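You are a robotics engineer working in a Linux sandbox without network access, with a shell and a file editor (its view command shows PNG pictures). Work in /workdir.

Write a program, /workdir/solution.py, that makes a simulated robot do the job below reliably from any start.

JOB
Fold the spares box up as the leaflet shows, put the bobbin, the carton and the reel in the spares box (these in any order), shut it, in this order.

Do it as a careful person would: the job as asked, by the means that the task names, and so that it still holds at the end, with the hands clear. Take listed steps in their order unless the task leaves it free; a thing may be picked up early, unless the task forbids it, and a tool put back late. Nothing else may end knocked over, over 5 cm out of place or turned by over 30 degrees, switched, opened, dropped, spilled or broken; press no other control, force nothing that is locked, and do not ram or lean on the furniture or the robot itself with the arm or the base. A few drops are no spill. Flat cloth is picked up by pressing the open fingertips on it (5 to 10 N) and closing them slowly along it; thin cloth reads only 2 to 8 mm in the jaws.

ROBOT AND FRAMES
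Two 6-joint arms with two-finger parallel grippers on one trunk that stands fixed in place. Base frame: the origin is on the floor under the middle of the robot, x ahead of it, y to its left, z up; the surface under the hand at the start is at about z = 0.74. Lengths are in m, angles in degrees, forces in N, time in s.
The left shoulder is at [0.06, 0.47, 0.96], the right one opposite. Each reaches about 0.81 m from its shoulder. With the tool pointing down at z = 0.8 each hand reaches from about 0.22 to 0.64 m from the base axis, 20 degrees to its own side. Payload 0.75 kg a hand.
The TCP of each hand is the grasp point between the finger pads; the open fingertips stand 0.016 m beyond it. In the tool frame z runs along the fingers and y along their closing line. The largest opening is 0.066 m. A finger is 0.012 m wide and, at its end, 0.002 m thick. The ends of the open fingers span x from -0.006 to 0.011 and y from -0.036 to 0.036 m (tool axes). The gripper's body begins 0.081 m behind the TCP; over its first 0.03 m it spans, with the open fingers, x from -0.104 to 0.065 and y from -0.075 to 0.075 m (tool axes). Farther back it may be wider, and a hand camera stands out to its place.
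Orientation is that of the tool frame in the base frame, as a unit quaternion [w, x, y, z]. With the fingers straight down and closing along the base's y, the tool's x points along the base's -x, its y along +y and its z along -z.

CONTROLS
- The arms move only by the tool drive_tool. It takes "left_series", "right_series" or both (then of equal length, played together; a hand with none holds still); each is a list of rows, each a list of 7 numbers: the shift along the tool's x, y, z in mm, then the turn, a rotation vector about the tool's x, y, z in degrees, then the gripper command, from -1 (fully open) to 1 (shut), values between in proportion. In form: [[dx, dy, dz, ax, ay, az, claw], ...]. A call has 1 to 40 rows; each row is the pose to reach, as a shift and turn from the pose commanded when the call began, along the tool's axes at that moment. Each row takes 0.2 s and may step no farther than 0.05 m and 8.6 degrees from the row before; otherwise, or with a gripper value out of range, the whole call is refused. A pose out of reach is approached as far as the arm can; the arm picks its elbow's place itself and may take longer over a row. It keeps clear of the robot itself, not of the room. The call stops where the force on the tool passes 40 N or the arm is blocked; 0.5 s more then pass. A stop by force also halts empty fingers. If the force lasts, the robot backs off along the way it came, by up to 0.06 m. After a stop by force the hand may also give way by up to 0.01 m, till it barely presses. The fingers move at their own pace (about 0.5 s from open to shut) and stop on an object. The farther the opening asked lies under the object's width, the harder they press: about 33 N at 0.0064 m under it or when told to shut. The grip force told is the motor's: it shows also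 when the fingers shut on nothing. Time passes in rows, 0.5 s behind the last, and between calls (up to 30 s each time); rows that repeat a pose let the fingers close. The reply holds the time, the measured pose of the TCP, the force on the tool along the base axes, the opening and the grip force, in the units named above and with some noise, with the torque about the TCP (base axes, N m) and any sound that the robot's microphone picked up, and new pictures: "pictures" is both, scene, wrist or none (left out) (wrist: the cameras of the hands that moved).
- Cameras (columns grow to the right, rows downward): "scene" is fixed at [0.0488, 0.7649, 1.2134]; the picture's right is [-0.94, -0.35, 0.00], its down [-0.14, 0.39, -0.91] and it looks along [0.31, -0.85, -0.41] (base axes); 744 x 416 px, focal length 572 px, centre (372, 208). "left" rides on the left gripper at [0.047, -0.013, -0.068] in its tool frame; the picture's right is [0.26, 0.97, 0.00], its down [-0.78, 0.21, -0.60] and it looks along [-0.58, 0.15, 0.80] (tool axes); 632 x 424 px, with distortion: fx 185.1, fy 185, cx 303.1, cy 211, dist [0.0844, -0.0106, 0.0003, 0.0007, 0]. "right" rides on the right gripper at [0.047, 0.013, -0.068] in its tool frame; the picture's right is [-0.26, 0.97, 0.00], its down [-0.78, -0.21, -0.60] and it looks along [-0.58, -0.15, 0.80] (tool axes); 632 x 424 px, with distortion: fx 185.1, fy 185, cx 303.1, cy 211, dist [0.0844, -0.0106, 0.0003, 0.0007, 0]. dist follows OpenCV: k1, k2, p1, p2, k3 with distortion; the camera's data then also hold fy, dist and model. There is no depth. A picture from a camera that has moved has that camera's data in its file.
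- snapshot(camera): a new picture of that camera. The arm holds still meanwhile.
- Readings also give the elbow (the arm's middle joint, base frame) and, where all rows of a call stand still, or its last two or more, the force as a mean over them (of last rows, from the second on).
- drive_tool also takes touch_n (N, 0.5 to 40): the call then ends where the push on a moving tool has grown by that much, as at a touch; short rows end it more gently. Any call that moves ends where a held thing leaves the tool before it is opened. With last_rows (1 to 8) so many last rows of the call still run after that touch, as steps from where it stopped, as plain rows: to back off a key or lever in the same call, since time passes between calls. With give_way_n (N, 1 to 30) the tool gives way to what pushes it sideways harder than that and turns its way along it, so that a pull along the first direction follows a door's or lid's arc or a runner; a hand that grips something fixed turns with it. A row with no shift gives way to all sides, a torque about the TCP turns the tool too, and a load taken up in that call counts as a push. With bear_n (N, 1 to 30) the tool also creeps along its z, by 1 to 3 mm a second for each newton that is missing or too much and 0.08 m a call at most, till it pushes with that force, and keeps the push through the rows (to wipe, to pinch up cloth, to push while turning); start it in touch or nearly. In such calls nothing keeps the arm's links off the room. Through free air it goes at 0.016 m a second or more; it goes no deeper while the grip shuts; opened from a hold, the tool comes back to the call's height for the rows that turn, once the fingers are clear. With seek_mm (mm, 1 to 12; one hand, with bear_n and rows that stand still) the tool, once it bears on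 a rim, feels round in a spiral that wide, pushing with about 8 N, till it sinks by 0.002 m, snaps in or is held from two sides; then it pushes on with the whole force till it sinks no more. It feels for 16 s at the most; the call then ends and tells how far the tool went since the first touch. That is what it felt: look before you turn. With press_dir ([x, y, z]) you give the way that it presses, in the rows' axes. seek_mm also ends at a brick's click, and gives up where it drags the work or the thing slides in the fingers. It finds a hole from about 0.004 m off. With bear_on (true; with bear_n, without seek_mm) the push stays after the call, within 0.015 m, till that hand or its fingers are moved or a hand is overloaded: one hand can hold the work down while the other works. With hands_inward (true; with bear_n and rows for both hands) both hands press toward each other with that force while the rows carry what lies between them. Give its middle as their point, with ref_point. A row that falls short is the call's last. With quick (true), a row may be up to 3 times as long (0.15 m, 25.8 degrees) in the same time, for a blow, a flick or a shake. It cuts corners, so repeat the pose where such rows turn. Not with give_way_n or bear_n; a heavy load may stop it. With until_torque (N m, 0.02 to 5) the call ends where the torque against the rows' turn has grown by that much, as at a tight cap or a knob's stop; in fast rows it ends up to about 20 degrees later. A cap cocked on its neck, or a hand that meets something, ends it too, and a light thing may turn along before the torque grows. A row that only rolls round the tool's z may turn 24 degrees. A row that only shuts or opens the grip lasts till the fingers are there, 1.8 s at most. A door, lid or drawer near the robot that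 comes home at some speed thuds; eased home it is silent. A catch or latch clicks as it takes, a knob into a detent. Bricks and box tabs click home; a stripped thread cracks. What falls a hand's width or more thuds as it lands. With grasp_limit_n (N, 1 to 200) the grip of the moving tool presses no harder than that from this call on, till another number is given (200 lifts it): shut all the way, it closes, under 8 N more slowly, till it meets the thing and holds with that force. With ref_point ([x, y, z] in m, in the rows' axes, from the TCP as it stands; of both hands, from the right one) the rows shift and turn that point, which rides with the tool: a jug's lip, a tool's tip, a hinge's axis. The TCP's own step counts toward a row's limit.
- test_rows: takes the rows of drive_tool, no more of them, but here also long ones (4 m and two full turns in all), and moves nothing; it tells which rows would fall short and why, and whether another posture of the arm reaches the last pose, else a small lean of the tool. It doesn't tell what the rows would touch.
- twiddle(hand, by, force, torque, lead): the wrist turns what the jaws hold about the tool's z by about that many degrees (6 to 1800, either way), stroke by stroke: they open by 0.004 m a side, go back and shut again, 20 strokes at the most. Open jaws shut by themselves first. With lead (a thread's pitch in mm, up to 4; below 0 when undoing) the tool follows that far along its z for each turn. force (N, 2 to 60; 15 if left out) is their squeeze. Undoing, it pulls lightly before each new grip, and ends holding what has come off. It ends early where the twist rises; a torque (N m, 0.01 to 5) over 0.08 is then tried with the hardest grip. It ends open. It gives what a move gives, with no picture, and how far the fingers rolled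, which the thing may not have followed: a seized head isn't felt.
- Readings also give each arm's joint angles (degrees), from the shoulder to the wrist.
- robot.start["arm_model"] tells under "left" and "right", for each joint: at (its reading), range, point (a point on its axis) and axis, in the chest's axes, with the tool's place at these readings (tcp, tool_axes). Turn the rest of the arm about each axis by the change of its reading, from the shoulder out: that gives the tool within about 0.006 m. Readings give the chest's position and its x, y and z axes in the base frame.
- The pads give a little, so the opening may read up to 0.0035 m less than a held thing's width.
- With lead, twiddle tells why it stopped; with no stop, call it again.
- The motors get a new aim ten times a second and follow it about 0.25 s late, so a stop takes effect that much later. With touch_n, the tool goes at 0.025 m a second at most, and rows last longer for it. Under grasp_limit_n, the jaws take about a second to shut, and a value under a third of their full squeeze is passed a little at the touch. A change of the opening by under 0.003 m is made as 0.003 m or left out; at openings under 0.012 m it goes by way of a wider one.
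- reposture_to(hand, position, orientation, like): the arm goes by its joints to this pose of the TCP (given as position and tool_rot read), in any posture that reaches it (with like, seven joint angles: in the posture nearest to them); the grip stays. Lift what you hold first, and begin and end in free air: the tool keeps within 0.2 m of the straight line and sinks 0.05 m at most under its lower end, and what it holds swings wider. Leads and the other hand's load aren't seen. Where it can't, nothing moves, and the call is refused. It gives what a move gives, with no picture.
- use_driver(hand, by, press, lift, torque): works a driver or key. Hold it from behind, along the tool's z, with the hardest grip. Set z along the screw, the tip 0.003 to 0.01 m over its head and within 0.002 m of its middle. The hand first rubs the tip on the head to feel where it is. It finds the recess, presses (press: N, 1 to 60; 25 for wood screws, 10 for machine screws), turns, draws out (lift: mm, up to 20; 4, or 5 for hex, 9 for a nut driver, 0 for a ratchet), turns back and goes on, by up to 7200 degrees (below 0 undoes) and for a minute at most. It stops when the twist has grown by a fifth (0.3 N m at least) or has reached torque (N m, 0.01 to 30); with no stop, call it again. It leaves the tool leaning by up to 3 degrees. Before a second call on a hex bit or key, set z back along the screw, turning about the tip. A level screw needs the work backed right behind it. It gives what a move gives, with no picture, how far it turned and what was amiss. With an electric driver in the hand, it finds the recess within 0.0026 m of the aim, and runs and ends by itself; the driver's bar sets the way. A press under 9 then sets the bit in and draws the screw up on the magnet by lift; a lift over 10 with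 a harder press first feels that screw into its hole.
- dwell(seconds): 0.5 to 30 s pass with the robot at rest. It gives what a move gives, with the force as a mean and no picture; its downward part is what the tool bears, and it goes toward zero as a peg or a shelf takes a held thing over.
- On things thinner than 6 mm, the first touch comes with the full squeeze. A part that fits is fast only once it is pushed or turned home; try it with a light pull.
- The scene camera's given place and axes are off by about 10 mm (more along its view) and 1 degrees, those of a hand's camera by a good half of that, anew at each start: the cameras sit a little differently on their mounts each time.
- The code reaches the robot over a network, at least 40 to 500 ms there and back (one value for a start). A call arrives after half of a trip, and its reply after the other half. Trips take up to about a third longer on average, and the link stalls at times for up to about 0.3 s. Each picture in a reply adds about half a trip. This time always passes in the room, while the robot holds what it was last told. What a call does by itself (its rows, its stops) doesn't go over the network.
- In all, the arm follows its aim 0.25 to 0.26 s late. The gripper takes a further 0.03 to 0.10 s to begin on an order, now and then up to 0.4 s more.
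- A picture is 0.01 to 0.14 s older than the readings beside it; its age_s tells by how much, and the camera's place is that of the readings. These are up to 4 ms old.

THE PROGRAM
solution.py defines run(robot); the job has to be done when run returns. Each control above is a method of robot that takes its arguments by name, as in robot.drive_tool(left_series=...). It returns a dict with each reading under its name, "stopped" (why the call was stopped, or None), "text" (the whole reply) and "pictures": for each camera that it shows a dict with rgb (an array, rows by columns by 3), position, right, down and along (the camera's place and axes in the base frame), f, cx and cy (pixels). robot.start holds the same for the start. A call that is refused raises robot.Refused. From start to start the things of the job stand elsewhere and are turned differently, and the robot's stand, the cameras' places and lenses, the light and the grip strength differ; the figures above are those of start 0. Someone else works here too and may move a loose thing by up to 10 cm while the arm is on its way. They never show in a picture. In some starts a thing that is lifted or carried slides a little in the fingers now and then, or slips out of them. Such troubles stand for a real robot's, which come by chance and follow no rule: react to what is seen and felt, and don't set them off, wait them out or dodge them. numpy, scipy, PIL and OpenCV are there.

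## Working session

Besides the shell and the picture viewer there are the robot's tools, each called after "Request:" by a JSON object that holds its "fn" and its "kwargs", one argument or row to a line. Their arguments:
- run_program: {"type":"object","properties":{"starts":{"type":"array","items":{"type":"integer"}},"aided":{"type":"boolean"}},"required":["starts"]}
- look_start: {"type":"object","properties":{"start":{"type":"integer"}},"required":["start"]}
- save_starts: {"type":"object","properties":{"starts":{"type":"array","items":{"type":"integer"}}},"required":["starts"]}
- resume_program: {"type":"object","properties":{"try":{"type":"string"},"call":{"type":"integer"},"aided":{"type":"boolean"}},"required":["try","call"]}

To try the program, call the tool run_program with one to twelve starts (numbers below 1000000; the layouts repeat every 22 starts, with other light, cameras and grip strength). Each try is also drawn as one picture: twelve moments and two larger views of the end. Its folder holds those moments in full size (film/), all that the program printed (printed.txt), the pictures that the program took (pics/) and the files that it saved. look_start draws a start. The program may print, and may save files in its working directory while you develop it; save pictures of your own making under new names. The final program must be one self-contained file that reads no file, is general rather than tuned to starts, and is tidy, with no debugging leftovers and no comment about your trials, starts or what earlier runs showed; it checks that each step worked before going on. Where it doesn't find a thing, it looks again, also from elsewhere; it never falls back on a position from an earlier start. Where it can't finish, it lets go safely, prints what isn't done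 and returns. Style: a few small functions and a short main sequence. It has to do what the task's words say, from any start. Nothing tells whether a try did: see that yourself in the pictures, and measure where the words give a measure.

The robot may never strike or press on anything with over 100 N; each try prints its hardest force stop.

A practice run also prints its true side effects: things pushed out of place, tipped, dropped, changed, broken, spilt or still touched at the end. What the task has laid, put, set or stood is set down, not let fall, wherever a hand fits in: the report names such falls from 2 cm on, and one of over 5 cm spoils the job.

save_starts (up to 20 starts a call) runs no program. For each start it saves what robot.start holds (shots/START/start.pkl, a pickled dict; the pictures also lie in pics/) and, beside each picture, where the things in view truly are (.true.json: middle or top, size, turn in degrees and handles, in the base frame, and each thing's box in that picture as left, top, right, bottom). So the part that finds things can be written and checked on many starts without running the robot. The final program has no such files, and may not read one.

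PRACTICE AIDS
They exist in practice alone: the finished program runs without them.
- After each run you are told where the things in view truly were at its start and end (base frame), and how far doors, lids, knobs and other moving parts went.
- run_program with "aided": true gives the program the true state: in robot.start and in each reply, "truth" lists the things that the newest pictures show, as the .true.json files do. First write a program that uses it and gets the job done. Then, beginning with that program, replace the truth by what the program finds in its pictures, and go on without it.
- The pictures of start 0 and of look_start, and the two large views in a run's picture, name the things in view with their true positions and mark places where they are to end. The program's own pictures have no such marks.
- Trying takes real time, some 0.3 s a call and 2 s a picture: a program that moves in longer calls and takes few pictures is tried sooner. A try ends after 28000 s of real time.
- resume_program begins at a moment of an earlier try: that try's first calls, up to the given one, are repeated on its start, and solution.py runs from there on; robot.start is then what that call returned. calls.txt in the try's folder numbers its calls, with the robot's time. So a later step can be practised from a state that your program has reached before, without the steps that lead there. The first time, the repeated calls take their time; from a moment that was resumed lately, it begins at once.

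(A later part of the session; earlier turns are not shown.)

```bash
cd /workdir && cat src/d_view.py src/d_z_things.py src/e_rig.py
```

```text
CORNERS = np.array([[8.7, 33, 14.2], [8.7, -33, 14.2]])
CELL = 4.0
MAP = np.stack(np.meshgrid(np.arange(60, 840, CELL), np.arange(-460, 460, CELL), [BENCH], indexing="ij"), -1)[:, :, 0]


class View:
    """A hand camera's picture without its distortion, and where it was taken from."""

    def __init__(self, picture, arm):
        self.arm, self.joints = arm, arm.joints
        p, R, _ = arm.forward(arm.joints)
        axes = turn(turn_of(np.column_stack([picture["right"], picture["down"], picture["along"]])))
        self.seat = R.T @ (np.array(picture["position"]) * 1000 - p), R.T @ axes
        self.place, self.axes = self.stand(*arm.errors)
        self.focal = np.array([picture["f"], picture.get("fy", picture["f"])])
        self.centre = np.array([picture["cx"], picture["cy"]])
        K = np.array([[self.focal[0], 0, self.centre[0]], [0, self.focal[1], self.centre[1]], [0, 0, 1]])
        lens = np.array(picture.get("dist", np.zeros(5)), float)
        rgb = cv2.undistort(np.ascontiguousarray(picture["rgb"]), K, lens).astype(np.float32)
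        self.inside = cv2.erode(np.uint8(rgb.max(2) > 0), np.ones((7, 7)), borderValue=0) > 0
        self.log = np.log(cv2.GaussianBlur(rgb, (0, 0), 0.8) + 8)

    def stand(self, offsets, footing, mount):
        """The camera's true place and axes, if the arm is off by this much."""
        p, R = self.arm.true(self.joints + offsets, footing)
        return p + R @ (self.seat[0] + mount[:3]), R @ turn(mount[3:]) @ self.seat[1]

    def balance(self, bench):
        """Sorts the pixels by their colour relative to the bench's."""
        self.colour = self.log - np.float32(bench)
        self.tint = self.colour @ np.float32([2, -1, -1])
        self.ground = (self.inside & (self.colour.mean(2) > -0.75) & (self.tint < 0.175)).astype(np.float32)
        self.card = (self.inside & (self.tint >= 0.175)).astype(np.float32)
        rows, columns = np.indices(self.inside.shape)
        dip = -np.dstack([(np.dstack([columns, rows]) - self.centre) / self.focal, np.ones_like(rows)]) @ self.axes[2]
        area = ((self.place[2] - BENCH) / self.focal[0]) ** 2 / np.maximum(dip, 0.1) ** 3
        self.sign = (self.card * (self.colour.mean(2) > -0.9) - self.ground) * np.float32(np.minimum(area, 8))
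        return self

    def local(self, points):
        return (points - self.place) @ self.axes

    def pixels(self, points):
        local = self.local(points)
        return self.centre + self.focal * local[..., :2] / np.maximum(local[..., 2:], 1e-3)

    def sample(self, image, pixels):
        return cv2.remap(image, np.float32(pixels).clip(-99, 999), None, cv2.INTER_LINEAR)

    def plan(self, image, height=0):
        """An image of this view as a map of the bench."""
        return self.sample(image, self.pixels(MAP + Z * height))

    def bench_colour(self):
        """The colour of the bright pixels in front of the robot that are less brown than the card."""
        near = (np.abs(MAP[..., 0] - 400) < 170) & (np.abs(MAP[..., 1]) < 260)
        colours = self.plan(self.log)[near & (self.plan(np.float32(self.inside)) > 0.99)]
        light = colours.mean(1)
        colours = colours[light > np.percentile(light, 95) - 0.4]
        tint = colours @ [2, -1, -1]
        return np.median(colours[np.abs(tint - np.percentile(tint, 25)) < 0.12], axis=0)

    def hull(self, points):
        """Those points of a convex body that make its outline."""
        local = self.local(points)
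        points = points[np.abs(local[:, :2]).max(1) < 3 * local[:, 2]]
        if len(points) < 3:
            return points[:0]
        return points[cv2.convexHull(np.float32(self.pixels(points)), returnPoints=False)[:, 0]]

    def cover(self, hulls):
        mask = np.zeros(self.inside.shape, np.uint8)
        for hull in hulls:
            if len(hull):
                cv2.fillConvexPoly(mask, np.int32(np.round(self.pixels(hull) * 16)), 1, shift=4)
        return mask

    def edges(self, box, reach):
        """Along the box's outline: how far off the card's edge is seen, and how a step would move the outline."""
        hulls = {name: self.hull(points) for name, points in box.solids().items()}
        names, points, normals = [], [], []
        for name, hull in hulls.items():
            corners = self.pixels(hull)
            sides = np.roll(corners, -1, 0) - corners
            ends = np.cumsum(np.linalg.norm(sides, axis=1))
            if len(hull) > 2:
                at = np.interp(np.arange(2, ends[-1], 4), np.r_[0, ends], np.arange(len(ends) + 1))
                index = at.astype(int)
                points.append(hull[index] + (np.roll(hull, -1, 0) - hull)[index] * (at % 1)[:, None])
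                normals.append(sides[index, ::-1] * [1, -1] / np.linalg.norm(sides[index], axis=1)[:, None])
                names += [name] * len(at)
        if not names:
            return np.zeros(0), np.zeros((0, 6 + len(HINGES)))
        names, points, normals = np.array(names), np.vstack(points), np.vstack(normals)
        along = np.arange(-reach - 3, reach + 4)
        lines = self.pixels(points)[:, None] + along[:, None] * normals[:, None]
        cover = self.sample(self.cover(hulls.values()), lines)
        free = ~cover[:, (along >= 2) & (along <= 5)].any(1)
        card, ground, tint = (self.sample(image, lines) for image in (self.card, self.ground, self.tint))
        found = (card[:, :-6] > 0.5) & (ground[:, 5:-1] > 0.5) & (ground[:, 6:] > 0.5)
        drop = tint[:, 2:-4] - tint[:, 4:-2]
        best = (found * drop * np.exp(-(along[3:-3] / reach) ** 2)).argmax(1).clip(1, 2 * reach - 1)
        before, peak, after = (drop[np.arange(len(best)), best + k] for k in (-1, 0, 1))
        keep = free & found[np.arange(len(best)), best] & (peak > 0.06) & (peak >= np.maximum(before, after))
        misses = best - reach + 0.5 * (before - after) / np.minimum(before - 2 * peak + after, -1e-6)
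        names, points, normals = names[keep], points[keep], normals[keep] * self.focal
        local = self.local(points)
        pull = np.c_[normals, -(normals * local[:, :2]).sum(1) / local[:, 2]] / local[:, 2:] @ self.axes.T
        slopes, frames = np.zeros((len(points), 6 + len(HINGES))), box.frames()
        for name in set(names):
            own = names == name
            slopes[own] = np.einsum("ijk,ik->ij", box.motions(name, points[own], frames), pull[own])
        return misses[keep], slopes


def fit(views, box, doubt, reaches=(20, 14, 9, 6, 4, 3, 3)):
    """Moves the box, by about as much as is in doubt, until its outline lies on the card's edges.

    Gives the box, the number of edge points that agree, and how well they fix each number of a step.
    """
    total, prior = np.zeros(len(doubt)), np.diag(1 / np.maximum(doubt, 1e-3) ** 2)
    for reach in reaches:
        misses, slopes = map(np.concatenate, zip(*(view.edges(box, reach) for view in views)))
        step, scale = np.zeros(len(doubt)), max(1.0, reach / 4)
        for width in (3 * scale, 2 * scale, scale, scale):
            weights = 0.1 / scale ** 2 / (1 + ((misses - slopes @ step) / width) ** 2)
            known = slopes.T @ (slopes * weights[:, None])
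            step = np.linalg.solve(known + prior, slopes.T @ (weights * misses) - prior @ total)
        box, total = box.changed(step), total + step
    return box, int((np.abs(misses - slopes @ step) < 1.5).sum()), known


def agreement(views, box):
    """Card less ground within the box's outline, in square mm of the bench behind it."""
    solids = box.solids().values()
    masks = [view.cover(map(view.hull, solids)) for view in views]
    return sum(cv2.mean(view.sign, mask)[0] * cv2.countNonZero(mask) for view, mask in zip(views, masks))


def search(views, box):
    """Shifts and turns the box for as long as that makes it cover clearly more card."""
    best = agreement(views, box)
    for size in (48, 24, 12):
        while True:
            moves = [Box.lying(*box.spot + np.multiply(step, (size, size, size / 3)), box.angles)
                     for step in itertools.product((-1, 0, 1), repeat=3)]
            scores = [agreement(views, move) for move in moves]
            if max(scores) <= best + 150 * len(views):
                break
            box, best = moves[np.argmax(scores)], max(scores)
    return box


def refold(views, box, expected):
    """The box with some creases at the angles that suit the views, or as expected where the views do not tell."""
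    def score(angles):
        return agreement(views, box.folded(angles)) - 3 * sum(abs(angles[name] - expected[name]) for name in angles)

    best = max(({name: angle * share for name, angle in expected.items()} for share in np.linspace(0, 1, 6)), key=score)
    for name in expected:
        best = max(({**best, name: angle} for angle in (expected[name], *range(0, 131, 10))), key=score)
    return box.folded(best)


def fingertips(views):
    """The directions in which one camera sees the near corners of its open fingertips."""
    view = views[0]
    rows, columns = np.nonzero(np.exp(np.max([each.colour.mean(2) for each in views], axis=0)) < 0.62)
    dark = (np.c_[columns, rows] - view.centre) / view.focal
    seen = []
    for corner in CORNERS:
        near, beyond = (bearing(point, *view.seat) for point in (corner, corner + [1, -np.sign(corner[1]), 0]))
        close = dark[np.linalg.norm(dark - near, axis=1) < 0.2]
        height = close @ unit(beyond - near)
        seen.append(close[height > height.max() - 1 / view.focal[0]].mean(0))
    return np.array(seen)


def bearing(points, place, axes):
    local = (points - place) @ axes
    return local[..., :2] / local[..., 2:]


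def calibrate(views, box):
    """Finds the errors of both arms and the blank's place from views of the flat blank.

    Gives the blank, and whether the views agree on it.
    """
    own = {view.arm: [each for each in views if each.arm is view.arm] for view in views}
    tips = {arm: fingertips(own[arm]) for arm in own}
    spread = np.repeat([2.5, 2.0, 0.4, 5.0, 0.6], [6, 3, 3, 3, 3])
    numbers = np.r_[box.spot, np.zeros(36)]

    def misses(numbers):
        box, errors = Box.lying(*numbers[:3]), dict(zip(own, numbers[3:].reshape(2, 3, 6)))
        out = []
        for view, seen, weight in sights:
            place, axes = view.stand(*errors[view.arm])
            D = view.axes @ axes.T
            out.append(weight @ np.r_[view.place + D @ (box.place - place) - seen.place, turn_of(D @ box.axes @ seen.axes.T)])
        for arm in own:
            (place, axes), mount = own[arm][0].seat, errors[arm][2]
            out += [(bearing(CORNERS, place + mount[:3], turn(mount[3:]) @ axes) - tips[arm]).ravel() / 0.004,
                    errors[arm].ravel() / spread]
        return np.concatenate(out)

    for reaches in ((36, 30, 24, 18, 12, 8, 5, 3), (16, 10, 6, 4, 3), (6, 4, 3, 3)):
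        sights = []
        for view in views:
            seen, count, known = fit([view], box, np.r_[20, 20, 20, 4, 4, 4, np.zeros(len(HINGES))], reaches)
            if count > 40:
                scatter = np.linalg.inv(3 * known[:6, :6] + 1e-4 * np.eye(6)) + np.diag(np.repeat([0.3, 0.08], 3) ** 2)
                sights.append((view, seen, np.linalg.cholesky(np.linalg.inv(scatter)).T))
        solution = least_squares(misses, numbers, x_scale="jac", loss="soft_l1", f_scale=3, max_nfev=10)
        numbers, box = solution.x, Box.lying(*solution.x[:3])
        for arm, errors in zip(own, numbers[3:].reshape(2, 3, 6)):
            arm.correct(errors)
        for view in views:
            view.place, view.axes = view.stand(*view.arm.errors)
    agree = [view for (view, _, _), miss in zip(sights, solution.fun[:6 * len(sights)].reshape(-1, 6)) if np.abs(miss).max() < 4]
    return box, all(sum(view in agree for view in own[arm]) >= 4 for arm in own)
SIZES = {"carton": (52, 30, 17), "bobbin": (36, 28, 18), "reel": (36, 36, 18)}


class Block:
    """The cuboid round some points of a thing's own frame, for keeping clear of it."""

    def __init__(self, points, place, axes, spare=0):
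        self.place, self.axes, self.low, self.high = place, axes, np.min(points, 0) - spare, np.max(points, 0) + spare

    def distance(self, points):
        local = (points - self.place) @ self.axes
        beyond = np.maximum(self.low - local, local - self.high)
        return np.linalg.norm(np.maximum(beyond, 0), axis=-1) + np.minimum(beyond.max(-1), 0)


def item_points(name, shrink=0):
    """Points round an item's sides, with the origin under its middle."""
    length, width, height = SIZES[name]
    around = np.arange(0, 360, 15)
    ring = np.c_[cos(around), sin(around)]
    if name != "reel":
        ring /= np.abs(ring).max(1)[:, None]
    ring *= length / 2 - shrink, width / 2 - shrink
    return np.vstack([np.c_[ring, np.full(len(ring), z)] for z in (height - shrink, height / 2, 2 * shrink)])


def item_colour(view, name):
    """The pixels that have an item's colour (green, copper or blue), with the glare and the print among them."""
    red, green, blue = np.moveaxis(view.colour, 2, 0)
    own = {"carton": (green - red > 0.17) & (green - blue > -0.06), "bobbin": (view.tint > 0.8) & (green - blue > 0.2),
           "reel": (blue - red > 0.5) & (blue - green > 0.4)}[name]
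    own = np.uint8(own & view.inside & (view.colour.max(2) > -1.3))
    own |= (red > 0.2) & (view.tint > 0.1) & (cv2.dilate(own, np.ones((17, 17))) > 0)
    return np.float32(cv2.morphologyEx(own, cv2.MORPH_CLOSE, np.ones((11, 11))))


def find_item(views, name, depth):
    """Where an item lies (place and axes), or None. It is a small patch of its colour that stands alone on the bench."""
    masks = [item_colour(view, name) for view in views]
    plains = [(view.ground + view.card) * (1 - mask) for view, mask in zip(views, masks)]
    votes, others = (sum(view.plan(image, 12) for view, image in zip(views, images)) for images in (masks, plains))
    share = votes / (votes + others + 0.2)
    middle, inner, outer = (cv2.boxFilter(share, -1, (n, n), normalize=False) for n in (5, 19, 27))
    alone = (middle / 25 - (outer - inner) / 90) * (depth > 10) * (MAP[..., 0] > 190)
    if alone.max() < 0.25:
        return None
    if name == "bobbin":
        masks = [np.maximum(mask, 0.7 * cv2.dilate(mask, np.ones((13, 13))) * (view.colour.max(2) < -0.6)) for view, mask in zip(views, masks)]
        plains = [plain * (mask == 0) for plain, mask in zip(plains, masks)]
    place, yaw, points = MAP.reshape(-1, 3)[alone.argmax()], 0, item_points(name, 2)
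    for reach, swing in ((14, 82), (4, 10)):
        shifts = np.linspace(-reach, reach, 9)
        places = place + np.array([(x, y, 0) for x in shifts for y in shifts])
        yaws = yaw + np.linspace(-swing, swing, 13)
        cloud = (places[:, None, None] + np.einsum("aij,pj->api", turn(yaws[:, None] * Z), points)).reshape(-1, len(points), 3)
        scores = sum(view.sample(cv2.GaussianBlur(mask - plain, (0, 0), 1.5), view.pixels(cloud)).mean(1)
                     for view, mask, plain in zip(views, masks, plains))
        place, yaw = places[scores.argmax() // len(yaws)], yaws[scores.argmax() % len(yaws)]
    return place, turn(Z * yaw * (name != "reel"))


def bench_map(views):
    """For each cell of the map, how far it lies within the bare bench (or the card on it)."""
    votes = 0
    for view in views:
        light = view.colour.mean(2)
        bench = (light > -0.4) & (view.tint > -0.11) & (view.colour[..., 2] - view.colour[..., 1] < 0.09)
        votes = votes + view.plan(np.float32(view.inside & (light > -1.2)) * (2 * np.float32(bench) - 1))
    bench = cv2.morphologyEx(cv2.medianBlur(np.uint8(votes > 0), 5), cv2.MORPH_CLOSE, np.ones((21, 21)), borderValue=0)
    return cv2.distanceTransform(bench, cv2.DIST_L2, 5) * CELL


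def bench_edge(depth):
    """The y up to which the bench reaches on the left."""
    band = depth[np.abs(MAP[:, 0, 0] - 360) < 70]
    return MAP[0, :, 1][(band > 0).mean(0) > 0.6].max()
def lean(side, inward, ahead=0, camera=-X):
    """Tool axes with the fingers leaning toward the box's middle and ahead, and the camera on the given side."""
    z = turn(Y * -ahead) @ [0, -side * sin(inward), -cos(inward)]
    x = unit(camera - z * (camera @ z))
    return np.column_stack([x, np.cross(z, x), z])


class Rig:
    """The robot's two arms and cameras, and what is known of the box and the items."""

    def __init__(self, robot):
        self.robot = robot
        self.arms = {side: Arm(side, robot.start) for side in NAME}
        self.box = Box.lying(330, 0, 0)
        self.items, self.bench, self.clicks = {}, {}, 0
        self.depth, self.lane, self.near = None, 0, LEFT

    def at(self, tip, R, gap, finger=0, force=(0, 0, 0)):
        """A waypoint for a fingertip (finger 1 or -1) or the point between both, given in the box's frame."""
        R = self.box.axes @ R
        return self.box.world(tip) - R @ [0, finger * gap / 2, 16], R, gap, self.box.axes @ force

    def note(self, reply):
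        for arm in self.arms.values():
            arm.read(reply)
        self.clicks += bool(re.search("heard.*click", reply["text"]))

    def move(self, paths, pace=25, hold=0, swing=False, loaded=False, **options):
        """Takes one hand or both through waypoints, at so many mm a row."""
        plans = {side: self.arms[side].plan(path, pace, swing) for side, path in paths.items()}
        count = max(map(len, plans.values())) + hold
        plans = {side: plan + plan[-1:] * (count - len(plan)) for side, plan in plans.items()}
        done = 0
        while done < count:
            reply = self.robot.drive_tool(**{NAME[side] + "_series": self.arms[side].rows(plan[done:done + 40])
                                             for side, plan in plans.items()}, **options)
            self.note(reply)
            why = reply["stopped"] or ("a pose is out of reach" if "out of reach" in reply["text"] else "")
            if not why:
                done += 40
                continue
            for arm in self.arms.values():
                arm.command = arm.told
            if loaded or "held thing" not in why:
                raise Trouble(why)
            done += int(re.search(r"row (\d+)", why).group(1))

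    def settle(self, goals):
        """Moves to waypoints in free air and trims the arms there, for fine work close by."""
        self.move({side: [goal] for side, goal in goals.items()}, pace=15, hold=1)
        for side in goals:
            self.arms[side].trim()

    def wait(self, seconds):
        self.note(self.robot.dwell(seconds=seconds))

    def fly(self, goals, height=70, hold=0):
        """Takes off any push and lifts the fingertips to this height, then swings the arms to their goals."""
        lifts = {}
        for side in goals:
            arm = self.arms[side]
            p, R = arm.aimed()
            rise = BENCH + height - p[2] - 16 * R[2, 2] + abs(R[2, 1]) * arm.gap / 2
            if rise > 3:
                steps = (0, 2, rise) if arm.force.any() else (rise,)
                lifts[side] = [(p + Z * step, R, arm.gap, np.zeros(3)) for step in steps]
        if lifts:
            self.move(lifts, pace=30)
        self.move({side: [goal] for side, goal in goals.items()}, swing=True, hold=hold)

    def park(self, sides=NAME):
        """Takes the hands up beside the box, from where they see it."""
        self.fly({s: self.at((10, s * 130, 110), lean(s, 25, -10), WIDE) for s in sides}, hold=1)

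    def let_go(self):
        """Sets down what is carried, opens what is gripped and draws each low hand back the way its fingers point."""
        for side, arm in self.arms.items():
            arm.relax()
            p, R = arm.aimed()
            if arm.gap == 0 and arm.width > 14:
                with contextlib.suppress(Trouble):
                    self.move({side: [(np.r_[p[:2], BENCH + 18], R, 0, np.zeros(3))]}, pace=5, touch_n=6)
                arm.relax()
                p, R = arm.aimed()
            arm.gap, gap = arm.width, min(WIDE, arm.width + 16) if arm.width > 1 else 0
            if p[2] < BENCH + 115:
                with contextlib.suppress(Trouble):
                    self.move({side: [(p - R[:, 2] * back, R, gap, np.zeros(3)) for back in (0, 50)]}, pace=12)
                arm.relax()

    def views(self, sides=NAME):
        views = [View(self.robot.snapshot(camera=NAME[side])["pictures"][NAME[side]], self.arms[side]) for side in sides]
        for side, view in zip(sides, views):
            if side not in self.bench:
                self.bench[side] = view.bench_colour()
            view.balance(self.bench[side])
        return views
```

```bash
cd /workdir && cat src/f_look.py src/g_spot.py
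```

```text
def survey(rig):
    """Looks at the flat blank from all round, to find it and the items and to calibrate the arms.

    Chooses the lane in which the box is worked on so that the items have room on the bench beside it.
    """
    def look_from(u, v, z, inward, ahead, toward):
        rig.fly({s: rig.at((u, s * v, z), lean(s, inward, ahead, toward * [1, s, 1]), WIDE) for s in NAME}, hold=1)
        return rig.views()

    rig.box = Box.lying(330, 0, 0)
    views = look_from(30, 140, 200, 10, 0, -X)
    box = search(views, rig.box)
    rig.box = Box.lying(np.clip(box.place[0], 300, 340), np.clip(box.place[1], -40, 40), 0)
    for pose in ((20, 105, 150, 35, -12, -X), (70, 120, 150, 15, 28, -X), (50, 130, 95, 38, -10, Y),
                 (-10, 150, 160, 0, 10, Y), (10, 110, 160, 20, -15, X)):
        views += look_from(*pose)
    rig.box, agree = calibrate(views, box)
    if not agree:
        raise Trouble("the views of the flat box do not agree")
    note_items(rig, views)
    rig.depth = bench_map(views)
    rig.lane = np.clip(bench_edge(rig.depth) - 220, -45, 25)
    rig.near = LEFT if rig.lane > 0 else RIGHT


def note_items(rig, views):
    for name in SIZES:
        found = find_item(views, name)
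        if found:
            rig.items[name] = found


def track(rig, views, expected):
    """Brings the box up to date from these views; expected has the creases that may have changed much."""
    loose = [name for name, angle in rig.box.angles.items() if angle > 5 and name not in ("wall top", "inner wall")]
    doubt = np.r_[8, 8, 0, 0, 0, 3, [8 if name in expected else 4 if name in loose else 0.5 for name in HINGES]]
    box, count, _ = fit(views, refold(views, rig.box, expected), doubt)
    if count < 50 * len(views) or search(views, box) is not box:
        doubt[:6] *= 3
        for guess in (box, rig.box, rig.box.folded(expected)):
            other, support, _ = fit(views, refold(views, search(views, guess), expected), doubt, (36, 28, 20, 14, 9, 6, 4, 3, 3))
            if support > count:
                box, count = other, support
    if count < 30 * len(views):
        raise Trouble("the box is not seen")
    rig.box = box


def look(rig, sides=NAME, expected={}):
    """A look just before touching the box. If it is no longer where it was, the step has to begin again."""
    before = rig.box.spot
    track(rig, rig.views(sides), expected)
    if np.any(np.abs(rig.box.spot - before) > (15, 15, 7)):
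        raise Trouble("the box has moved")


def check(rig, wanted={}):
    """Draws both hands back and sees that creases stand as wanted (least, usual, most)."""
    rig.park()
    views = rig.views()
    note_items(rig, views)
    track(rig, views, {name: usual for name, (_, usual, _) in wanted.items()})
    for name, (least, _, most) in wanted.items():
        if not least <= rig.box.angles[name] <= most:
            raise Trouble(f"the {name} stands at {rig.box.angles[name]:.0f} degrees")


def achieve(rig, step, *details, tries=5):
    """Does a step, and does it again after a fresh look where it goes wrong."""
    for attempt in range(tries):
        try:
            if attempt and rig.bench:
                check(rig)
            return step(rig, *details)
        except Trouble as why:
            reason = f"{' '.join(map(str, (step.__name__, *details)))}: {why}"
            print("Went wrong:", reason)
            rig.let_go()
    raise Trouble(reason)
def way_to(rig, x, waypoints):
    """Both hands' paths as they go along with the box until it lies straight in its lane, this far ahead."""
    start, spot, paths = rig.box.spot, np.array([x, rig.lane, 0]), {side: [] for side in NAME}
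    for between in np.linspace(start, spot, int(np.max(np.abs(spot - start) / (10, 10, 3))) + 2)[1:]:
        rig.box = Box.lying(*between, rig.box.angles)
        for side in NAME:
            paths[side].append(waypoints(side))
    return paths


def arrived(rig, x):
    return np.all(np.abs(rig.box.spot - (x, rig.lane, 0)) < (8, 8, 4))


def slide_out(rig):
    """Slides the flat blank by its back ears to where it can be folded."""
    def tip(side, z, press=0):
        point = np.array([85, side * 99, z])
        far = np.linalg.norm((rig.box.world(point) - rig.arms[side].points[1])[:2])
        return rig.at(point, lean(side, np.clip((far - 490) / 4, 5, 38)), 0, force=Z * -press)

    for _ in range(4):
        rig.fly({s: tip(s, 60) for s in NAME})
        look(rig)
        rig.move({s: [tip(s, 8), tip(s, 3), tip(s, 3, 10)] for s in NAME}, hold=1)
        paths = way_to(rig, 315, lambda s: tip(s, 3, 10))
        for side, path in paths.items():
            drag = 7 * unit(path[-1][0] - rig.arms[side].aimed()[0])
            paths[side] = [(p, R, gap, force + drag) for p, R, gap, force in path]
        rig.move(paths, hold=1)
        for arm in rig.arms.values():
            arm.relax()
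        check(rig)
        if arrived(rig, 315):
            return
    raise Trouble("the blank does not follow the fingers")


def wall(rig, side, gap, z=24, v=76.3, ahead=0, tilt=0, press=0):
    """A waypoint for gripping a side wall. The box may be tilted about its front edge, or its back edge as that is drawn nearer."""
    pivot, T = np.array([66.5 * np.sign(tilt), 0, 1.5]), turn(Y * tilt)
    tip = pivot + T @ ([35, side * v, z] - pivot) - X * 0.75 * max(tilt, 0)
    return rig.at(tip, T @ lean(side, 0, ahead), gap, force=Z * -press)


def grip_walls(rig, ahead=0):
    v = 76.3 + 30 * np.mean([cos(rig.box.angles[name + " side"]) for name in NAME.values()])
    rig.fly({s: wall(rig, s, 44, 72, v, ahead) for s in NAME})
    look(rig)
    rig.move({s: [wall(rig, s, 44, 60, v, ahead), wall(rig, s, 44, 24, v, ahead), wall(rig, s, 0, ahead=ahead)] for s in NAME}, hold=1)
    if not all(0.8 < arm.width < 6 for arm in rig.arms.values()):
        raise Trouble("the side walls are not in the fingers")


def carry(rig, x, ahead=0):
    rig.move(way_to(rig, x, lambda side: wall(rig, side, 0, ahead=ahead)), hold=1)


def rock(rig, angle, seconds, ahead=0):
    """Tilts the box by its side walls, so that the bench folds the flat panel behind that edge."""
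    tilts = np.linspace(0, angle, int(abs(angle) / 6) + 2)
    rig.move({s: [wall(rig, s, 0, ahead=ahead, tilt=tilt) for tilt in tilts[1:]] for s in NAME}, hold=1)
    rig.wait(seconds)
    rig.move({s: [wall(rig, s, 0, ahead=ahead, tilt=tilt) for tilt in tilts[-2::-1]] + [wall(rig, s, 0, 22, ahead=ahead)] for s in NAME})


def release_walls(rig, sides=NAME, ahead=0):
    rig.move({s: [wall(rig, s, gap, z, v, ahead) for gap, z, v in ((0, 24, 76.3), (32, 24, 78), (32, 72, 80))] for s in sides})


def move_box(rig, x):
    grip_walls(rig)
    carry(rig, x)
    release_walls(rig)
    check(rig)
    if not arrived(rig, x):
        raise Trouble("the box did not come along")
```

```bash
cd /workdir && cat src/h_fold.py
```

```text
STROKES = ((10, 14), (16, 16), (6, 12), (20, 18), (10, 16), (14, 12), (10, 14))
SPRUNG = {"front wall": 52, "wall top": 52, "inner wall": 61}
LOCKED = {"front wall": 89, "wall top": 84, "inner wall": 95}


def pin(rig, side, u, v, inward, ahead, other):
    """Holds the card down with one hand, and brings the other to a waypoint."""
    def tip(z, press=0):
        return rig.at((u, side * v, z), lean(side, inward, ahead), 0, force=Z * -press)

    rig.fly({side: tip(70), -side: other})
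    look(rig)
    rig.move({side: [tip(10), tip(3), tip(3, 18)]}, hold=1)


def behind(rig, hinge, out, R):
    """Waypoints for the finger outside a panel: its distance from the hinge, its height, and its push and lift."""
    finger = np.sign(R[:, 1] @ out)
    return lambda gap, d, z, push=0, lift=0: rig.at(hinge + out * d + Z * z, R, gap, finger, Z * lift - out * push)


def arc(finger, gap, radius, angle, push=0):
    """The waypoint behind a panel that stands at this angle."""
    return finger(gap, radius * cos(angle) + 2 * sin(angle), 1.5 + radius * sin(angle) - 2 * cos(angle),
                  push * sin(angle), push * cos(angle))


def lift_edge(rig, side, name, leaning, gap, r):
    """Rubs the edge of a flat panel upward until it stays raised, then gets under it and stands it up."""
    for tilt, push in STROKES:
        finger = leaning(tilt)
        rig.fly({side: finger(gap, r + 6, 60)}, height=55)
        look(rig, [side], {name: 12})
        if rig.box.angles[name] > 11:
            break
        rig.settle({side: finger(gap, r + 6, 10)})
        rig.move({side: [finger(gap, r + 4, *point) for point in ((4,), (0,), (0, 0, -6))]})
        rig.move({side: [finger(gap, r, 0, push, -5)]})
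        rig.move({side: [finger(gap, np.sqrt(r ** 2 - (0.85 * z) ** 2), z, push) for z in (0, 3, 6, 10, 14, 18, 22, 26, 30)]})
        rig.move({side: [finger(gap, r + 8, 33), finger(gap, r + 8, 55)]})
    else:
        raise Trouble(f"the {name} does not come up")
    finger = leaning(42)
    rig.fly({side: finger(gap, r + 9, 45)}, height=40)
    rig.settle({side: finger(gap, r + 9, 12)})
    path = [(r + 6, 3), (r - 4, 3)] + [(r * cos(a), 0.78 * r * sin(a), 4, 2) for a in (25, 38, 52, 65)]
    rig.move({side: [finger(gap, *point) for point in path]})


def fold_side(rig, side):
    def leaning(tilt):
        return behind(rig, np.array([0, side * 76.3, 0]), side * Y, lean(side, tilt))

    pin(rig, -side, 0, 25, 28, 0, leaning(10)(WIDE, 51, 60))
    lift_edge(rig, side, NAME[side] + " side", leaning, WIDE, 45)
    rig.move({side: [arc(leaning(42), WIDE, 33, angle, 2) for angle in range(75, 136, 15)]})
    rig.wait(15)
    rig.move({side: [arc(leaning(42), WIDE, 33, angle) for angle in range(120, 50, -15)]})
    check(rig, {NAME[side] + " side": (68, 81, 100)})


def fold_ears(rig, side):
    """Takes each ear of a side wall by its faces and swings it well inward."""
    def ear(end, angle, gap, z=25, out=0):
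        along = np.array([end * cos(angle), -side * sin(angle), 0])
        z_axis, x_axis = along * sin(13) - Z * cos(13), -along * cos(13) - Z * sin(13)
        return rig.at([end * 63.2, side * (76.3 + out), z] + 45 * along, np.column_stack([x_axis, np.cross(z_axis, x_axis), z_axis]), gap)

    wanted = {NAME[side] + " back ear": (66, 88, 115), NAME[side] + " front ear": (66, 83, 100)}
    for name, end, seconds in zip(wanted, (1, -1), (8, 0.5)):
        angle = rig.box.angles.get(name, 0)
        if angle >= wanted[name][0]:
            continue
        if rig.arms[-side].force.any():
            rig.fly({side: ear(end, angle, 54, 70, 6)})
        else:
            pin(rig, -side, 160, 60, 35, 10, ear(end, angle, 54, 70, 6))
            look(rig, [side])
        rig.move({side: [ear(end, angle, 54, 60, 6), ear(end, angle, 54, 25, 6), ear(end, angle, 0)]}, hold=1)
        rig.move({side: [ear(end, a, 0) for a in np.linspace(angle, 158, 24)[1:]]})
        rig.wait(seconds)
        rig.move({side: [ear(end, a, 0) for a in np.linspace(158, 100, 9)[1:]] + [ear(end, 90, 30), ear(end, 90, 30, 70)]})
        look(rig, [side], {name: wanted[name][1]})
    check(rig, wanted)


def fold_flap(rig):
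    """Folds the flap short of square, so that it will rub on the front wall and hold the lid."""
    side = rig.near
    finger = behind(rig, np.array([235, side * 22, 0]), X, lean(side, 35, -7, side * Y))
    pin(rig, -side, 155, -18, 36, 18, finger(46, 43, 60))
    lift_edge(rig, side, "flap", lambda tilt: finger, 46, 36.7)
    rig.move({side: [arc(finger, 46, 26, angle, 3) for angle in (80, 95, 110, 125)]}, hold=3)
    rig.move({side: [arc(finger, 46, 26, angle) for angle in (105, 85, 65)] + [finger(46, 30, 30)]})
    check(rig, {"flap": (52, 68, 90)})


def fold_wing(rig, side):
    """Folds a wing flat onto the lid, so that it springs back to lean a little inward."""
    def leaning(tilt, ahead=0):
        return behind(rig, np.array([182, side * 72, 0]), side * Y, lean(side, tilt, ahead))

    pin(rig, -side, 182, 20, 28, 10, leaning(10)(46, 43, 60))
    lift_edge(rig, side, NAME[side] + " wing", leaning, 46, 37)
    over = leaning(34, 10)
    way = ((80, 46), (90, 44), (110, 40), (130, 32), (150, 28), (165, 26))
    rig.move({side: [arc(over, gap, 26.6, angle, 3) for angle, gap in way] + [over(26, -26.6, 6, 0, -10)]}, hold=1)
    rig.wait(3)
    rig.move({side: [over(26, -26.6, 6)] + [arc(over, gap, 26.6, angle) for angle, gap in way[-2::-1]]})
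    check(rig, {NAME[side] + " wing": (90, 100, 125)})


def raise_front(rig, side):
    """Reaches under the front wall from the side and creases it upright."""
    def finger(u, v, z):
        return rig.at((u, side * v, z), turn(Z * -side * 10) @ lean(side, 53), WIDE, side)

    def under(angle, v):
        return finger(-66.4 - 68 * cos(angle) - 12 * sin(angle), v, 2 + (68 - 12 * cos(angle)) * sin(angle))

    rig.fly({side: finger(-130, 97, 70)})
    rig.move({side: [finger(-130, 92, 8), finger(-130, 88, 3), finger(-130, 64, 4)]})
    rig.move({side: [under(angle, 60) for angle in (15, 30, 45)] + [under(angle, 55) for angle in (60, 75, 86)]}, hold=5)
    rig.move({side: [under(angle, 55) for angle in (70, 55, 40)] + [finger(-135, 100, 55), finger(-100, 130, 80)]})


def front_finger(rig, side, u, z, gap, ahead=20, press=0):
    """A waypoint for the inner one of two fingers that lie across the front wall."""
    R = lean(side, 15, ahead, side * Y)
    return rig.at((u, side * 38, z), R, gap, np.sign(R[0, 1]), Z * -press)


def work_front(rig, side, pace, hold, *points):
    rig.move({side: [front_finger(rig, side, *point) for point in points]}, pace, hold)


def roll_front(rig, side):
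    """Pushes the front wall up and rolls its top over the ears."""
    rig.fly({side: front_finger(rig, side, -120, 120, 0, 12)}, height=120)
    work_front(rig, side, 12, 0, (-150, 100, 0, 12), (-150, 54, 0, 12), (-122, 70, 0), (-100, 80, 20), (-72, 84, 40))
    work_front(rig, side, 10, 0, (-48, 79, 52), (-36, 66, 56), (-29, 52, 56))


def catch_front(rig, side):
    """Takes a front wall that is rolled but has sprung back between the fingers again."""
    rig.fly({side: front_finger(rig, side, -48, 100, 62, 28)}, height=90)
    work_front(rig, side, 10, 0, (-48, 58, 62, 28), (-27, 54, 54, 22))


def lock_front(rig, side):
    """Folds the inner wall down, eases its tabs over their slots until they drop in, and presses them home."""
    work_front(rig, side, 8, 1, (-27, 46, 46, 20, 3))
    work_front(rig, side, 8, 1, (-27, 36, 45, 15, 4), (-30, 26, 42, 10, 4))
    work_front(rig, side, 8, 1, (-35, 18, 37, 4, 4), (-40, 11, 32, 0, 4))
    rig.box = rig.box.folded(SPRUNG)
    holder = rig.arms[-side]
    outside = -68 + (holder.pose()[0] - holder.aimed()[0]) @ rig.box.axes[:, 0]
    for gap in (22, 18, 14, 11, 14, 10, 14, 8, 16):
        work_front(rig, side, 8, 3, (outside + gap, 9, gap, 0))
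    work_front(rig, side, 25, 0, (outside + 20, 9, 30, 0), (outside + 20, 70, 30, 0))
    seat = [rig.at((outside + 7, side * 20, z), lean(side, 20), 0, force=Z * -press) for z, press in ((75, 0), (52, 0), (48, 16))]
    rig.fly({side: seat[0]})
    rig.move({side: seat[1:]}, hold=2)


def fold_front(rig):
    """With one hand holding a side wall, folds the front wall over the ears until its tabs click home."""
    side, rolled, clicks = rig.near, rig.box.angles.get("inner wall", 0) > 30, rig.clicks
    grip_walls(rig)
    carry(rig, 366)
    if not rolled:
        rock(rig, -52, 0.5)
    release_walls(rig, [side])
    rig.move({-side: [wall(rig, -side, 0, 22, press=5)]})
    for attempt in range(3):
        if rolled or attempt:
            catch_front(rig, side)
        else:
            raise_front(rig, side)
            roll_front(rig, side)
        lock_front(rig, side)
        if rig.clicks > clicks:
            rig.box = rig.box.folded(LOCKED)
            break
    rig.park([side])
    release_walls(rig, [-side])
    check(rig, {"front wall": (76, 89, 108)})
    rig.box = rig.box.folded(LOCKED)


def crease_back(rig):
    """Tilts the box backward, so that the back wall stays raised enough to reach under the lid."""
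    grip_walls(rig, 30)
    carry(rig, 262, 30)
    rock(rig, 66, 10, 30)
    carry(rig, 360, 30)
    release_walls(rig, ahead=30)
    check(rig, {"back wall": (20, 30, 70)})


def lid_finger(rig, side, u, v, z, inward=32, ahead=0, force=(0, 0, 0)):
    return rig.at((u, side * v, z), lean(side, inward, ahead), 0, force=force)


def raise_lid(rig):
    """With the front wall held, pushes the back wall upright and creases the lid forward."""
    def grip(gap, back=0, press=0):
        R = lean(-side, 30, 0, -side * Y)
        return rig.at([-63.2, -side * 42, 28] - R[:, 2] * back, R, gap, force=Z * -press)

    def push(pace, *points):
        rig.move({side: [lid_finger(rig, side, *point) for point in points]}, pace)

    side = rig.near
    rig.fly({-side: grip(36, 50), side: lid_finger(rig, side, 160, 125, 65, 45)})
    look(rig)
    rig.move({-side: [grip(36, 40), grip(36), grip(0), grip(0, 0, 4)], side: [lid_finger(rig, side, 165, 100, 22, 45)]}, hold=1)
    if not 5 < rig.arms[-side].width < 12:
        raise Trouble("the front wall is not in the fingers")
    push(12, (165, 58, 16, 45))
    push(7, (141, 58, 23, 45), (131, 58, 43, 45, -3), (115, 58, 61, 44, -10), (95, 55, 73, 42, -18),
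         (74, 50, 78, 40, -25), (66, 47, 79, 38, -22), (57, 45, 77, 36, -15), (47, 45, 71, 33, -5))
    rig.wait(10)
    push(12, (57, 45, 77, 36, -15), (80, 47, 76, 38, -25), (125, 50, 72, 40, -25), (140, 125, 80, 45, -20))
    rig.move({-side: [grip(0), grip(26), grip(26, 50)]})
    check(rig, {"back wall": (40, 48, 80), "lid": (8, 17, 45)})
```

```bash
cd /workdir && cat src/i_items.py src/j_shut.py src/k_main.py
```

```text
SLOTS = {"carton": (27, 26), "bobbin": (-27, 26), "reel": (0, -35)}
LOOKOUTS = ((40, 200, 170, 10, 0), (130, 170, 170, 20, 28), (-30, 130, 170, 25, -15), (20, 280, 170, -10, 10), (170, 150, 190, 35, 30))


def hand_points(gap):
    """Points all over the fingers, their rail, both cameras and the motor, in the tool's frame."""
    fingers = [(x * (6 + 0.35 * d), y * (gap / 2 + back * (2 + 0.36 * d)), 16 - d)
               for d in range(0, 81, 8) for x in (-1, 0, 1) for y in (-1, 1) for back in (0, 1)]
    bodies = (((-30, 38), (-72, 72), (-101, -69)), ((40, 66), (-23, 23), (-99, -71)),
              ((-110, -45), (-21, 21), (-150, -97)), ((-27, 27), (-27, 27), (-180, -100)))
    return np.vstack([fingers] + [list(itertools.product(*(np.linspace(a, b, (b - a) // 18 + 2) for a, b in body))) for body in bodies])


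def obstacles(rig, name):
    """The box's panels, the other items, the robot's trunk and the room that the leaflet may take up."""
    frames, far = rig.box.frames(), max(600, rig.items[name][0][0] + 40)
    spare = 9 * (rig.box.angles.get("back wall", 0) > 15)
    blocks = [Block(PANELS[key].points, *frames[key][::-1], spare * key.endswith(("lid", "flap", "wing")))
              for key in HINGES]
    blocks += [Block(item_points(key), *rig.items[key]) for key in rig.items if key != name]
    return blocks + [Block([(-300, -600, 0), (175, 600, 100)], Z * BENCH, np.eye(3)),
                     Block([(0, -600, -100), (300, 600, 400)], (far, 0, BENCH), turn(Y * 25))]


def item_cloud(name, place, axes):
    return item_points(name) @ axes.T + place


def margin_in_box(rig, cloud):
    """How far an item lies within the part of the floor that the wings and the flap leave free."""
    u, v, _ = rig.box.local(cloud).T
    return min(u.min() + 51, 66 - u.max(), 63 - np.abs(v).max())


def places_in_box(rig, name, side):
    """Poses for an item in the box, each with its merit and the room that it needs."""
    for u, v, yaw in itertools.product(range(-27, 40, 9), (-44, -35, -26, -13, 0, 13, 20, 26, 32, 40), range(0, 360, 30)):
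        pose = rig.box.world((u, v, 3)), rig.box.axes @ turn(Z * yaw)
        if margin_in_box(rig, item_cloud(name, *pose)) > 4:
            yield -0.6 * np.hypot(*np.subtract((u, v), SLOTS[name])) - 6 * abs(sin(yaw)) * (name == "carton"), 4, pose


def places_aside(rig, name, side):
    """Poses for an item on the bench beside the box's lane, each with its merit and the room that it needs."""
    for x, out, yaw in itertools.product(range(280, 521, 24), (180, 195, 215, 250), range(0, 360, 30)):
        pose = np.array([x, rig.lane + side * out, BENCH]), turn(Z * yaw)
        apart = np.abs(item_cloud(name, *pose)[:, 1] - rig.lane).min()
        depth = rig.depth[tuple(np.int32((pose[0] - MAP[0, 0])[:2] / CELL))]
        if apart > 160 and depth > 30:
            yield 0.1 * min(apart, 190) + 0.25 * min(depth, 64) - 0.03 * abs(x - 400) - 0.01 * out - 3 * (x < 370), 40, pose


def holding(place, axes, grasp, gap, back=0, press=0):
    """The waypoint for the hand at an item, or drawn back from it; grasp has the tool's axes in the item's frame."""
    R = axes @ grasp
    return place + Z * (4 + 6 * abs(R[2, 0])) - R[:, 2] * (16 + back), R, gap, Z * -press


def way_in(rig, side, start, grasp):
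    """The open hand's way from the side of the box to where it looks at an item."""
    high, low = (holding(*start, grasp, WIDE, back) for back in (110, 55))
    u, v, _ = rig.box.local(high[0])
    return [(high[0] + rig.box.axes[:, 1] * side * max(170 - side * v, 0) * (u > 20), *high[1:]), high, low]


def routes(rig, side, start, goal):
    """An item's ways to above its goal: low over the bench as far as can be, or at the height of the walls."""
    def over(pose, z):
        return np.r_[pose[0][:2], BENCH + z], pose[1]

    out = np.clip(side * rig.box.local(start[0])[1], 150, 200)
    wide, close = ((rig.box.world((0, side * v, 0)), goal[1]) for v in (out, 135))
    return ([over(start, 32), over(goal, 32)], [over(start, 32), over(wide, 32), over(close, 32), over(close, 61), over(goal, 61)],
            [over(start, 61), over(goal, 61)])


class Transfer:
    """A grasp on an item, a goal and a route, all within one arm's reach and clear of everything else."""

    def __init__(self, rig, name, side, places):
        self.rig, self.name, self.side, self.arm = rig, name, side, rig.arms[side]
        self.blocks, self.start = obstacles(rig, name), rig.items[name]
        self.hands = {width: hand_points(min(width + 12, WIDE)) for width in (*SIZES[name][:2], WIDE)}
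        spots = [(merit + 0.5 * min(room - need, 6), pose) for merit, need, pose in places(rig, name, side)
                 if (room := self.room(item_cloud(name, *pose))) > need]
        plans = [(merit + more, grasp, width, goal) for merit, grasp, width in best(self.grasps(), 16)
                 for more, goal in self.goals(best(spots, 100), grasp, width)]
        for _, self.grasp, width, self.goal in best(plans, 200):
            for self.way, route in enumerate(routes(rig, side, self.start, self.goal)):
                if self.passable(route, width):
                    return
        raise Trouble(f"there is no clear way for the {name}")

    def room(self, cloud):
        return min(block.distance(cloud).min() for block in self.blocks)

    def clearance(self, points, poses):
        """How near points of the hand come to an obstacle at some poses; nothing where a pose is too far."""
        if any(np.linalg.norm(p - 200 * R[:, 2] - self.arm.points[1]) > 572 for p, R, *_ in poses):
            return 0
        return self.room(np.vstack([points @ R.T + p for p, R, *_ in poses]))

    def grasps(self):
        """Grasps across the item or along it. One a little askew turns the item to the jaws as they shut."""
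        for yaw, skew, tilt in itertools.product((0, 90, 180, 270), (0, -25, 25), range(-36, 37, 12)):
            grasp, width = turn(Z * (yaw + skew)) @ lean(self.side, 0, tilt), SIZES[self.name][yaw % 180 == 0]
            cost = 0.06 * abs(tilt) + 0.3 * max(width - 30, 0) + abs(skew) * (self.name != "reel") * width / 110
            room = self.clearance(self.hands[WIDE], [holding(*self.start, grasp, WIDE, back) for back in (0, 40, 80, 110)])
            if room > 0.5:
                with contextlib.suppress(Trouble):
                    joints = self.arm.posture(*holding(*self.start, grasp, WIDE, 55)[:2])
                    yield min(room, 14) - cost - 0.01 * abs(joints[5]), grasp, width

    def goals(self, spots, grasp, width):
        for merit, (place, axes) in spots:
            swing = abs(turn_of(self.start[1].T @ axes)[2])
            room = swing < 150 and self.clearance(self.hands[width], [holding(place + Z * z, axes, grasp, 0) for z in (0, 45, 95)])
            if room > 1.5:
                yield merit + 1.5 * min(room, 10) - 0.015 * swing, (place, axes)

    def passable(self, route, width):
        path = way_in(self.rig, self.side, self.start, self.grasp) + [holding(*pose, self.grasp, 0) for pose in (self.start, *route, self.goal)]
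        try:
            legs = [[self.arm.posture(*path[0][:2])]]
            for p, R, *_ in path[1:]:
                legs.append(self.arm.line(legs[-1][-1], p, R))
        except Trouble:
            return False
        joints = np.vstack(legs)
        if np.abs(np.diff(joints, axis=0)).max() > 16 or np.abs(joints[:, 4]).min() < 12 or np.abs(joints).max() > 155:
            return False
        p, R, *_ = holding(np.zeros(3), np.eye(3), self.grasp, 0)
        loaded = np.vstack([self.hands[width], (item_points(self.name) - p) @ R])
        return all(self.clearance(points, [self.arm.forward(each) for each in np.vstack(part)]) > least
                   for points, part, least in ((self.hands[WIDE], legs[:4], 0.5), (loaded, legs[4:], 1.5)))


def best(options, count):
    return sorted(options, key=lambda option: -option[0])[:count]


def locate(rig, name):
    """Looks round the bench until the item is seen. Gives points of it."""
    for u, v, z, inward, ahead in LOOKOUTS:
        if name not in rig.items:
            rig.fly({s: rig.at((u, s * v, z), lean(s, inward, ahead), WIDE) for s in NAME}, height=140, hold=1)
            note_items(rig, rig.views())
    if name not in rig.items:
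        raise Trouble(f"the {name} is not to be seen")
    return item_cloud(name, *rig.items[name])


def approach(rig, name, places):
    """Brings an open hand over an item, and plans anew until the item is seen to lie where it was taken to be."""
    for _ in range(3):
        side = LEFT if locate(rig, name)[:, 1].mean() > rig.lane else RIGHT
        plan = Transfer(rig, name, side, places)
        place, axes = rig.items.pop(name)
        path = way_in(rig, side, (place, axes), plan.grasp)
        rig.fly({side: path[0], -side: rig.at((0, -side * 220, 130), lean(-side, 25, -10), WIDE)}, height=110)
        rig.move({side: path[1:]}, hold=1)
        seen = find_item(rig.views([side]), name)
        if seen:
            twist = (turn_of(axes.T @ seen[1])[2] + 90) % 180 - 90
            rig.items[name] = seen[0], axes @ turn(Z * twist)
            if np.linalg.norm(seen[0] - place) < 12 and abs(twist) < 15:
                return plan
        rig.move({side: path[1::-1]})
    raise Trouble(f"the {name} is seen at a new place each time")


def transfer(rig, name, places):
    """Picks an item up and sets it down at one of these places."""
    plan = approach(rig, name, places)
    side, arm, grasp, start, (place, axes) = plan.side, plan.arm, plan.grasp, rig.items.pop(name), plan.goal
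    rig.settle({side: holding(*start, grasp, WIDE, 28)})
    rig.move({side: [holding(*start, grasp, gap) for gap in (WIDE, 0)]}, pace=12, hold=1)
    route = [holding(*pose, grasp, 0) for pose in routes(rig, side, start, plan.goal)[plan.way]]
    for part in (route[:1], route[1:], [holding(place + Z * 10, axes, grasp, 0)], [holding(place - Z, axes, grasp, 0, press=3)]):
        if not 14 < arm.width < 58:
            raise Trouble(f"the {name} is not in the fingers")
        rig.move({side: part}, pace=18, loaded=True)
    arm.gap, gap = max(arm.width - 4, 0), min(arm.width + 12, WIDE)
    rig.move({side: [holding(place, axes, grasp, gap)]}, hold=1)
    rig.move({side: [holding(place + Z * z, axes, grasp, gap) for z in (25, 95)]}, pace=18)
    check(rig)


def set_aside(rig, name):
    """Takes an item out of the lane in which the box is worked on, or in from the end of the arms' reach."""
    def awkward():
        x, y, _ = locate(rig, name).T
        return np.abs(y - rig.lane).min() < 147 or x.max() > 570

    if awkward():
        transfer(rig, name, places_aside)
    if awkward():
        raise Trouble(f"the {name} is still in the way")


def pack(rig, name):
    """Puts an item into the box, unless it is seen to lie well in there."""
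    def packed():
        return margin_in_box(rig, locate(rig, name)) > -2

    if not packed():
        set_aside(rig, name)
        transfer(rig, name, places_in_box)
    if not packed():
        raise Trouble(f"the {name} does not lie well in the box")
def shut(rig):
    """Swings the lid down while the other hand holds the front wall and, leaning over it, guides the flap in."""
    def guide(u, z, ahead, press=0):
        return rig.at((u, -side * 20, z), lean(-side, 8, ahead), 0, force=(press / 4, 0, -press))

    def lid(u, z, inward=32, ahead=0, press=0):
        return lid_finger(rig, side, u, 35, z, inward, ahead, (-2 if press else 0, 0, -press))

    side, holder = rig.near, rig.arms[-rig.near]
    rig.fly({-side: guide(-75, 85, 35), side: lid_finger(rig, side, 150, 130, 85, 45, -20)})
    look(rig)
    rig.settle({-side: guide(-58, 62, 35)})
    rig.move({-side: [guide(-58, 56, 35), guide(-58, 52, 35, 16)]}, hold=1)
    if holder.pose()[0][2] < holder.aimed()[0][2] - 7:
        raise Trouble("the fingers have missed the front wall")
    axes, origin = rig.box.frames()["lid"]
    u, _, z = rig.box.local(origin + axes @ (155, 0, -30))
    rig.move({side: [lid_finger(rig, side, max(u, 130), v, min(z, 75), inward, -25) for v, inward in ((115, 45), (50, 40))] + [lid(120, 82, 36, -25)]},
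             pace=15)
    for point in ((97, 82, 36, -25), (72, 84, 36, -25), (50, 84, 34, -15), (39, 77, 32, -5)):
        rig.move({side: [lid(*point)]}, pace=8)
    for pace, (u, z, press), ramp in ((8, (37, 74.5, 0), (-58, 51, 22)), (8, (36, 73, 0), (-58, 50, 10)), (4, (32, 67, 3), (-58, 50, 13)),
                                        (4, (30, 62, 5), (-59, 51, 22)), (4, (28, 57, 7), (-61, 52, 32))):
        rig.move({side: [lid(u, z, press=press)], -side: [guide(*ramp, 16)]}, pace)
    if rig.arms[side].pose()[0][2] > rig.arms[side].aimed()[0][2]:
        raise Trouble("the flap has not gone in")
    rig.move({-side: [guide(-64, 53, 32), guide(-75, 62, 32), guide(-75, 85, 25), guide(-40, 85, 20)]})
    rig.move({side: [lid(26, 50, press=6)], -side: [guide(-40, 55, 20), guide(-40, 51, 20, 10)]}, pace=6, hold=4)
    rig.wait(5)
    rig.move({side: [lid(26, 50), lid(26, 90)]}, pace=10)
    rig.move({-side: [guide(-40, 51, 20), guide(-40, 90, 20)]}, pace=10)
    rig.wait(5)
    check(rig, {"back wall": (80, 88, 97), "lid": (85, 94, 104)})
FOLDS = ((slide_out,), (fold_side, LEFT), (fold_side, RIGHT), (fold_ears, LEFT), (fold_ears, RIGHT), (move_box, 265),
         (fold_flap,), (fold_wing, LEFT), (fold_wing, RIGHT), (fold_front,), (crease_back,), (raise_lid,))


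def fold_box(rig):
    achieve(rig, survey)
    for step in FOLDS:
        for name in SIZES:
            achieve(rig, set_aside, name)
        achieve(rig, *step)


def fill_box(rig):
    """Packs each item, then sees once more that each lies in the box."""
    for name in (*SIZES, *SIZES):
        achieve(rig, pack, name, tries=6)


def run(robot):
    rig = Rig(robot)
    to_do = ["folding the box", "putting the items in", "shutting the box"]
    try:
        fold_box(rig)
        to_do.pop(0)
        fill_box(rig)
        to_do.pop(0)
        achieve(rig, shut)
        print("The box is folded, filled and shut.")
    except Trouble as why:
        with contextlib.suppress(Trouble):
            rig.park()
        print(f"Not done: {', '.join(to_do)} ({why})")
```

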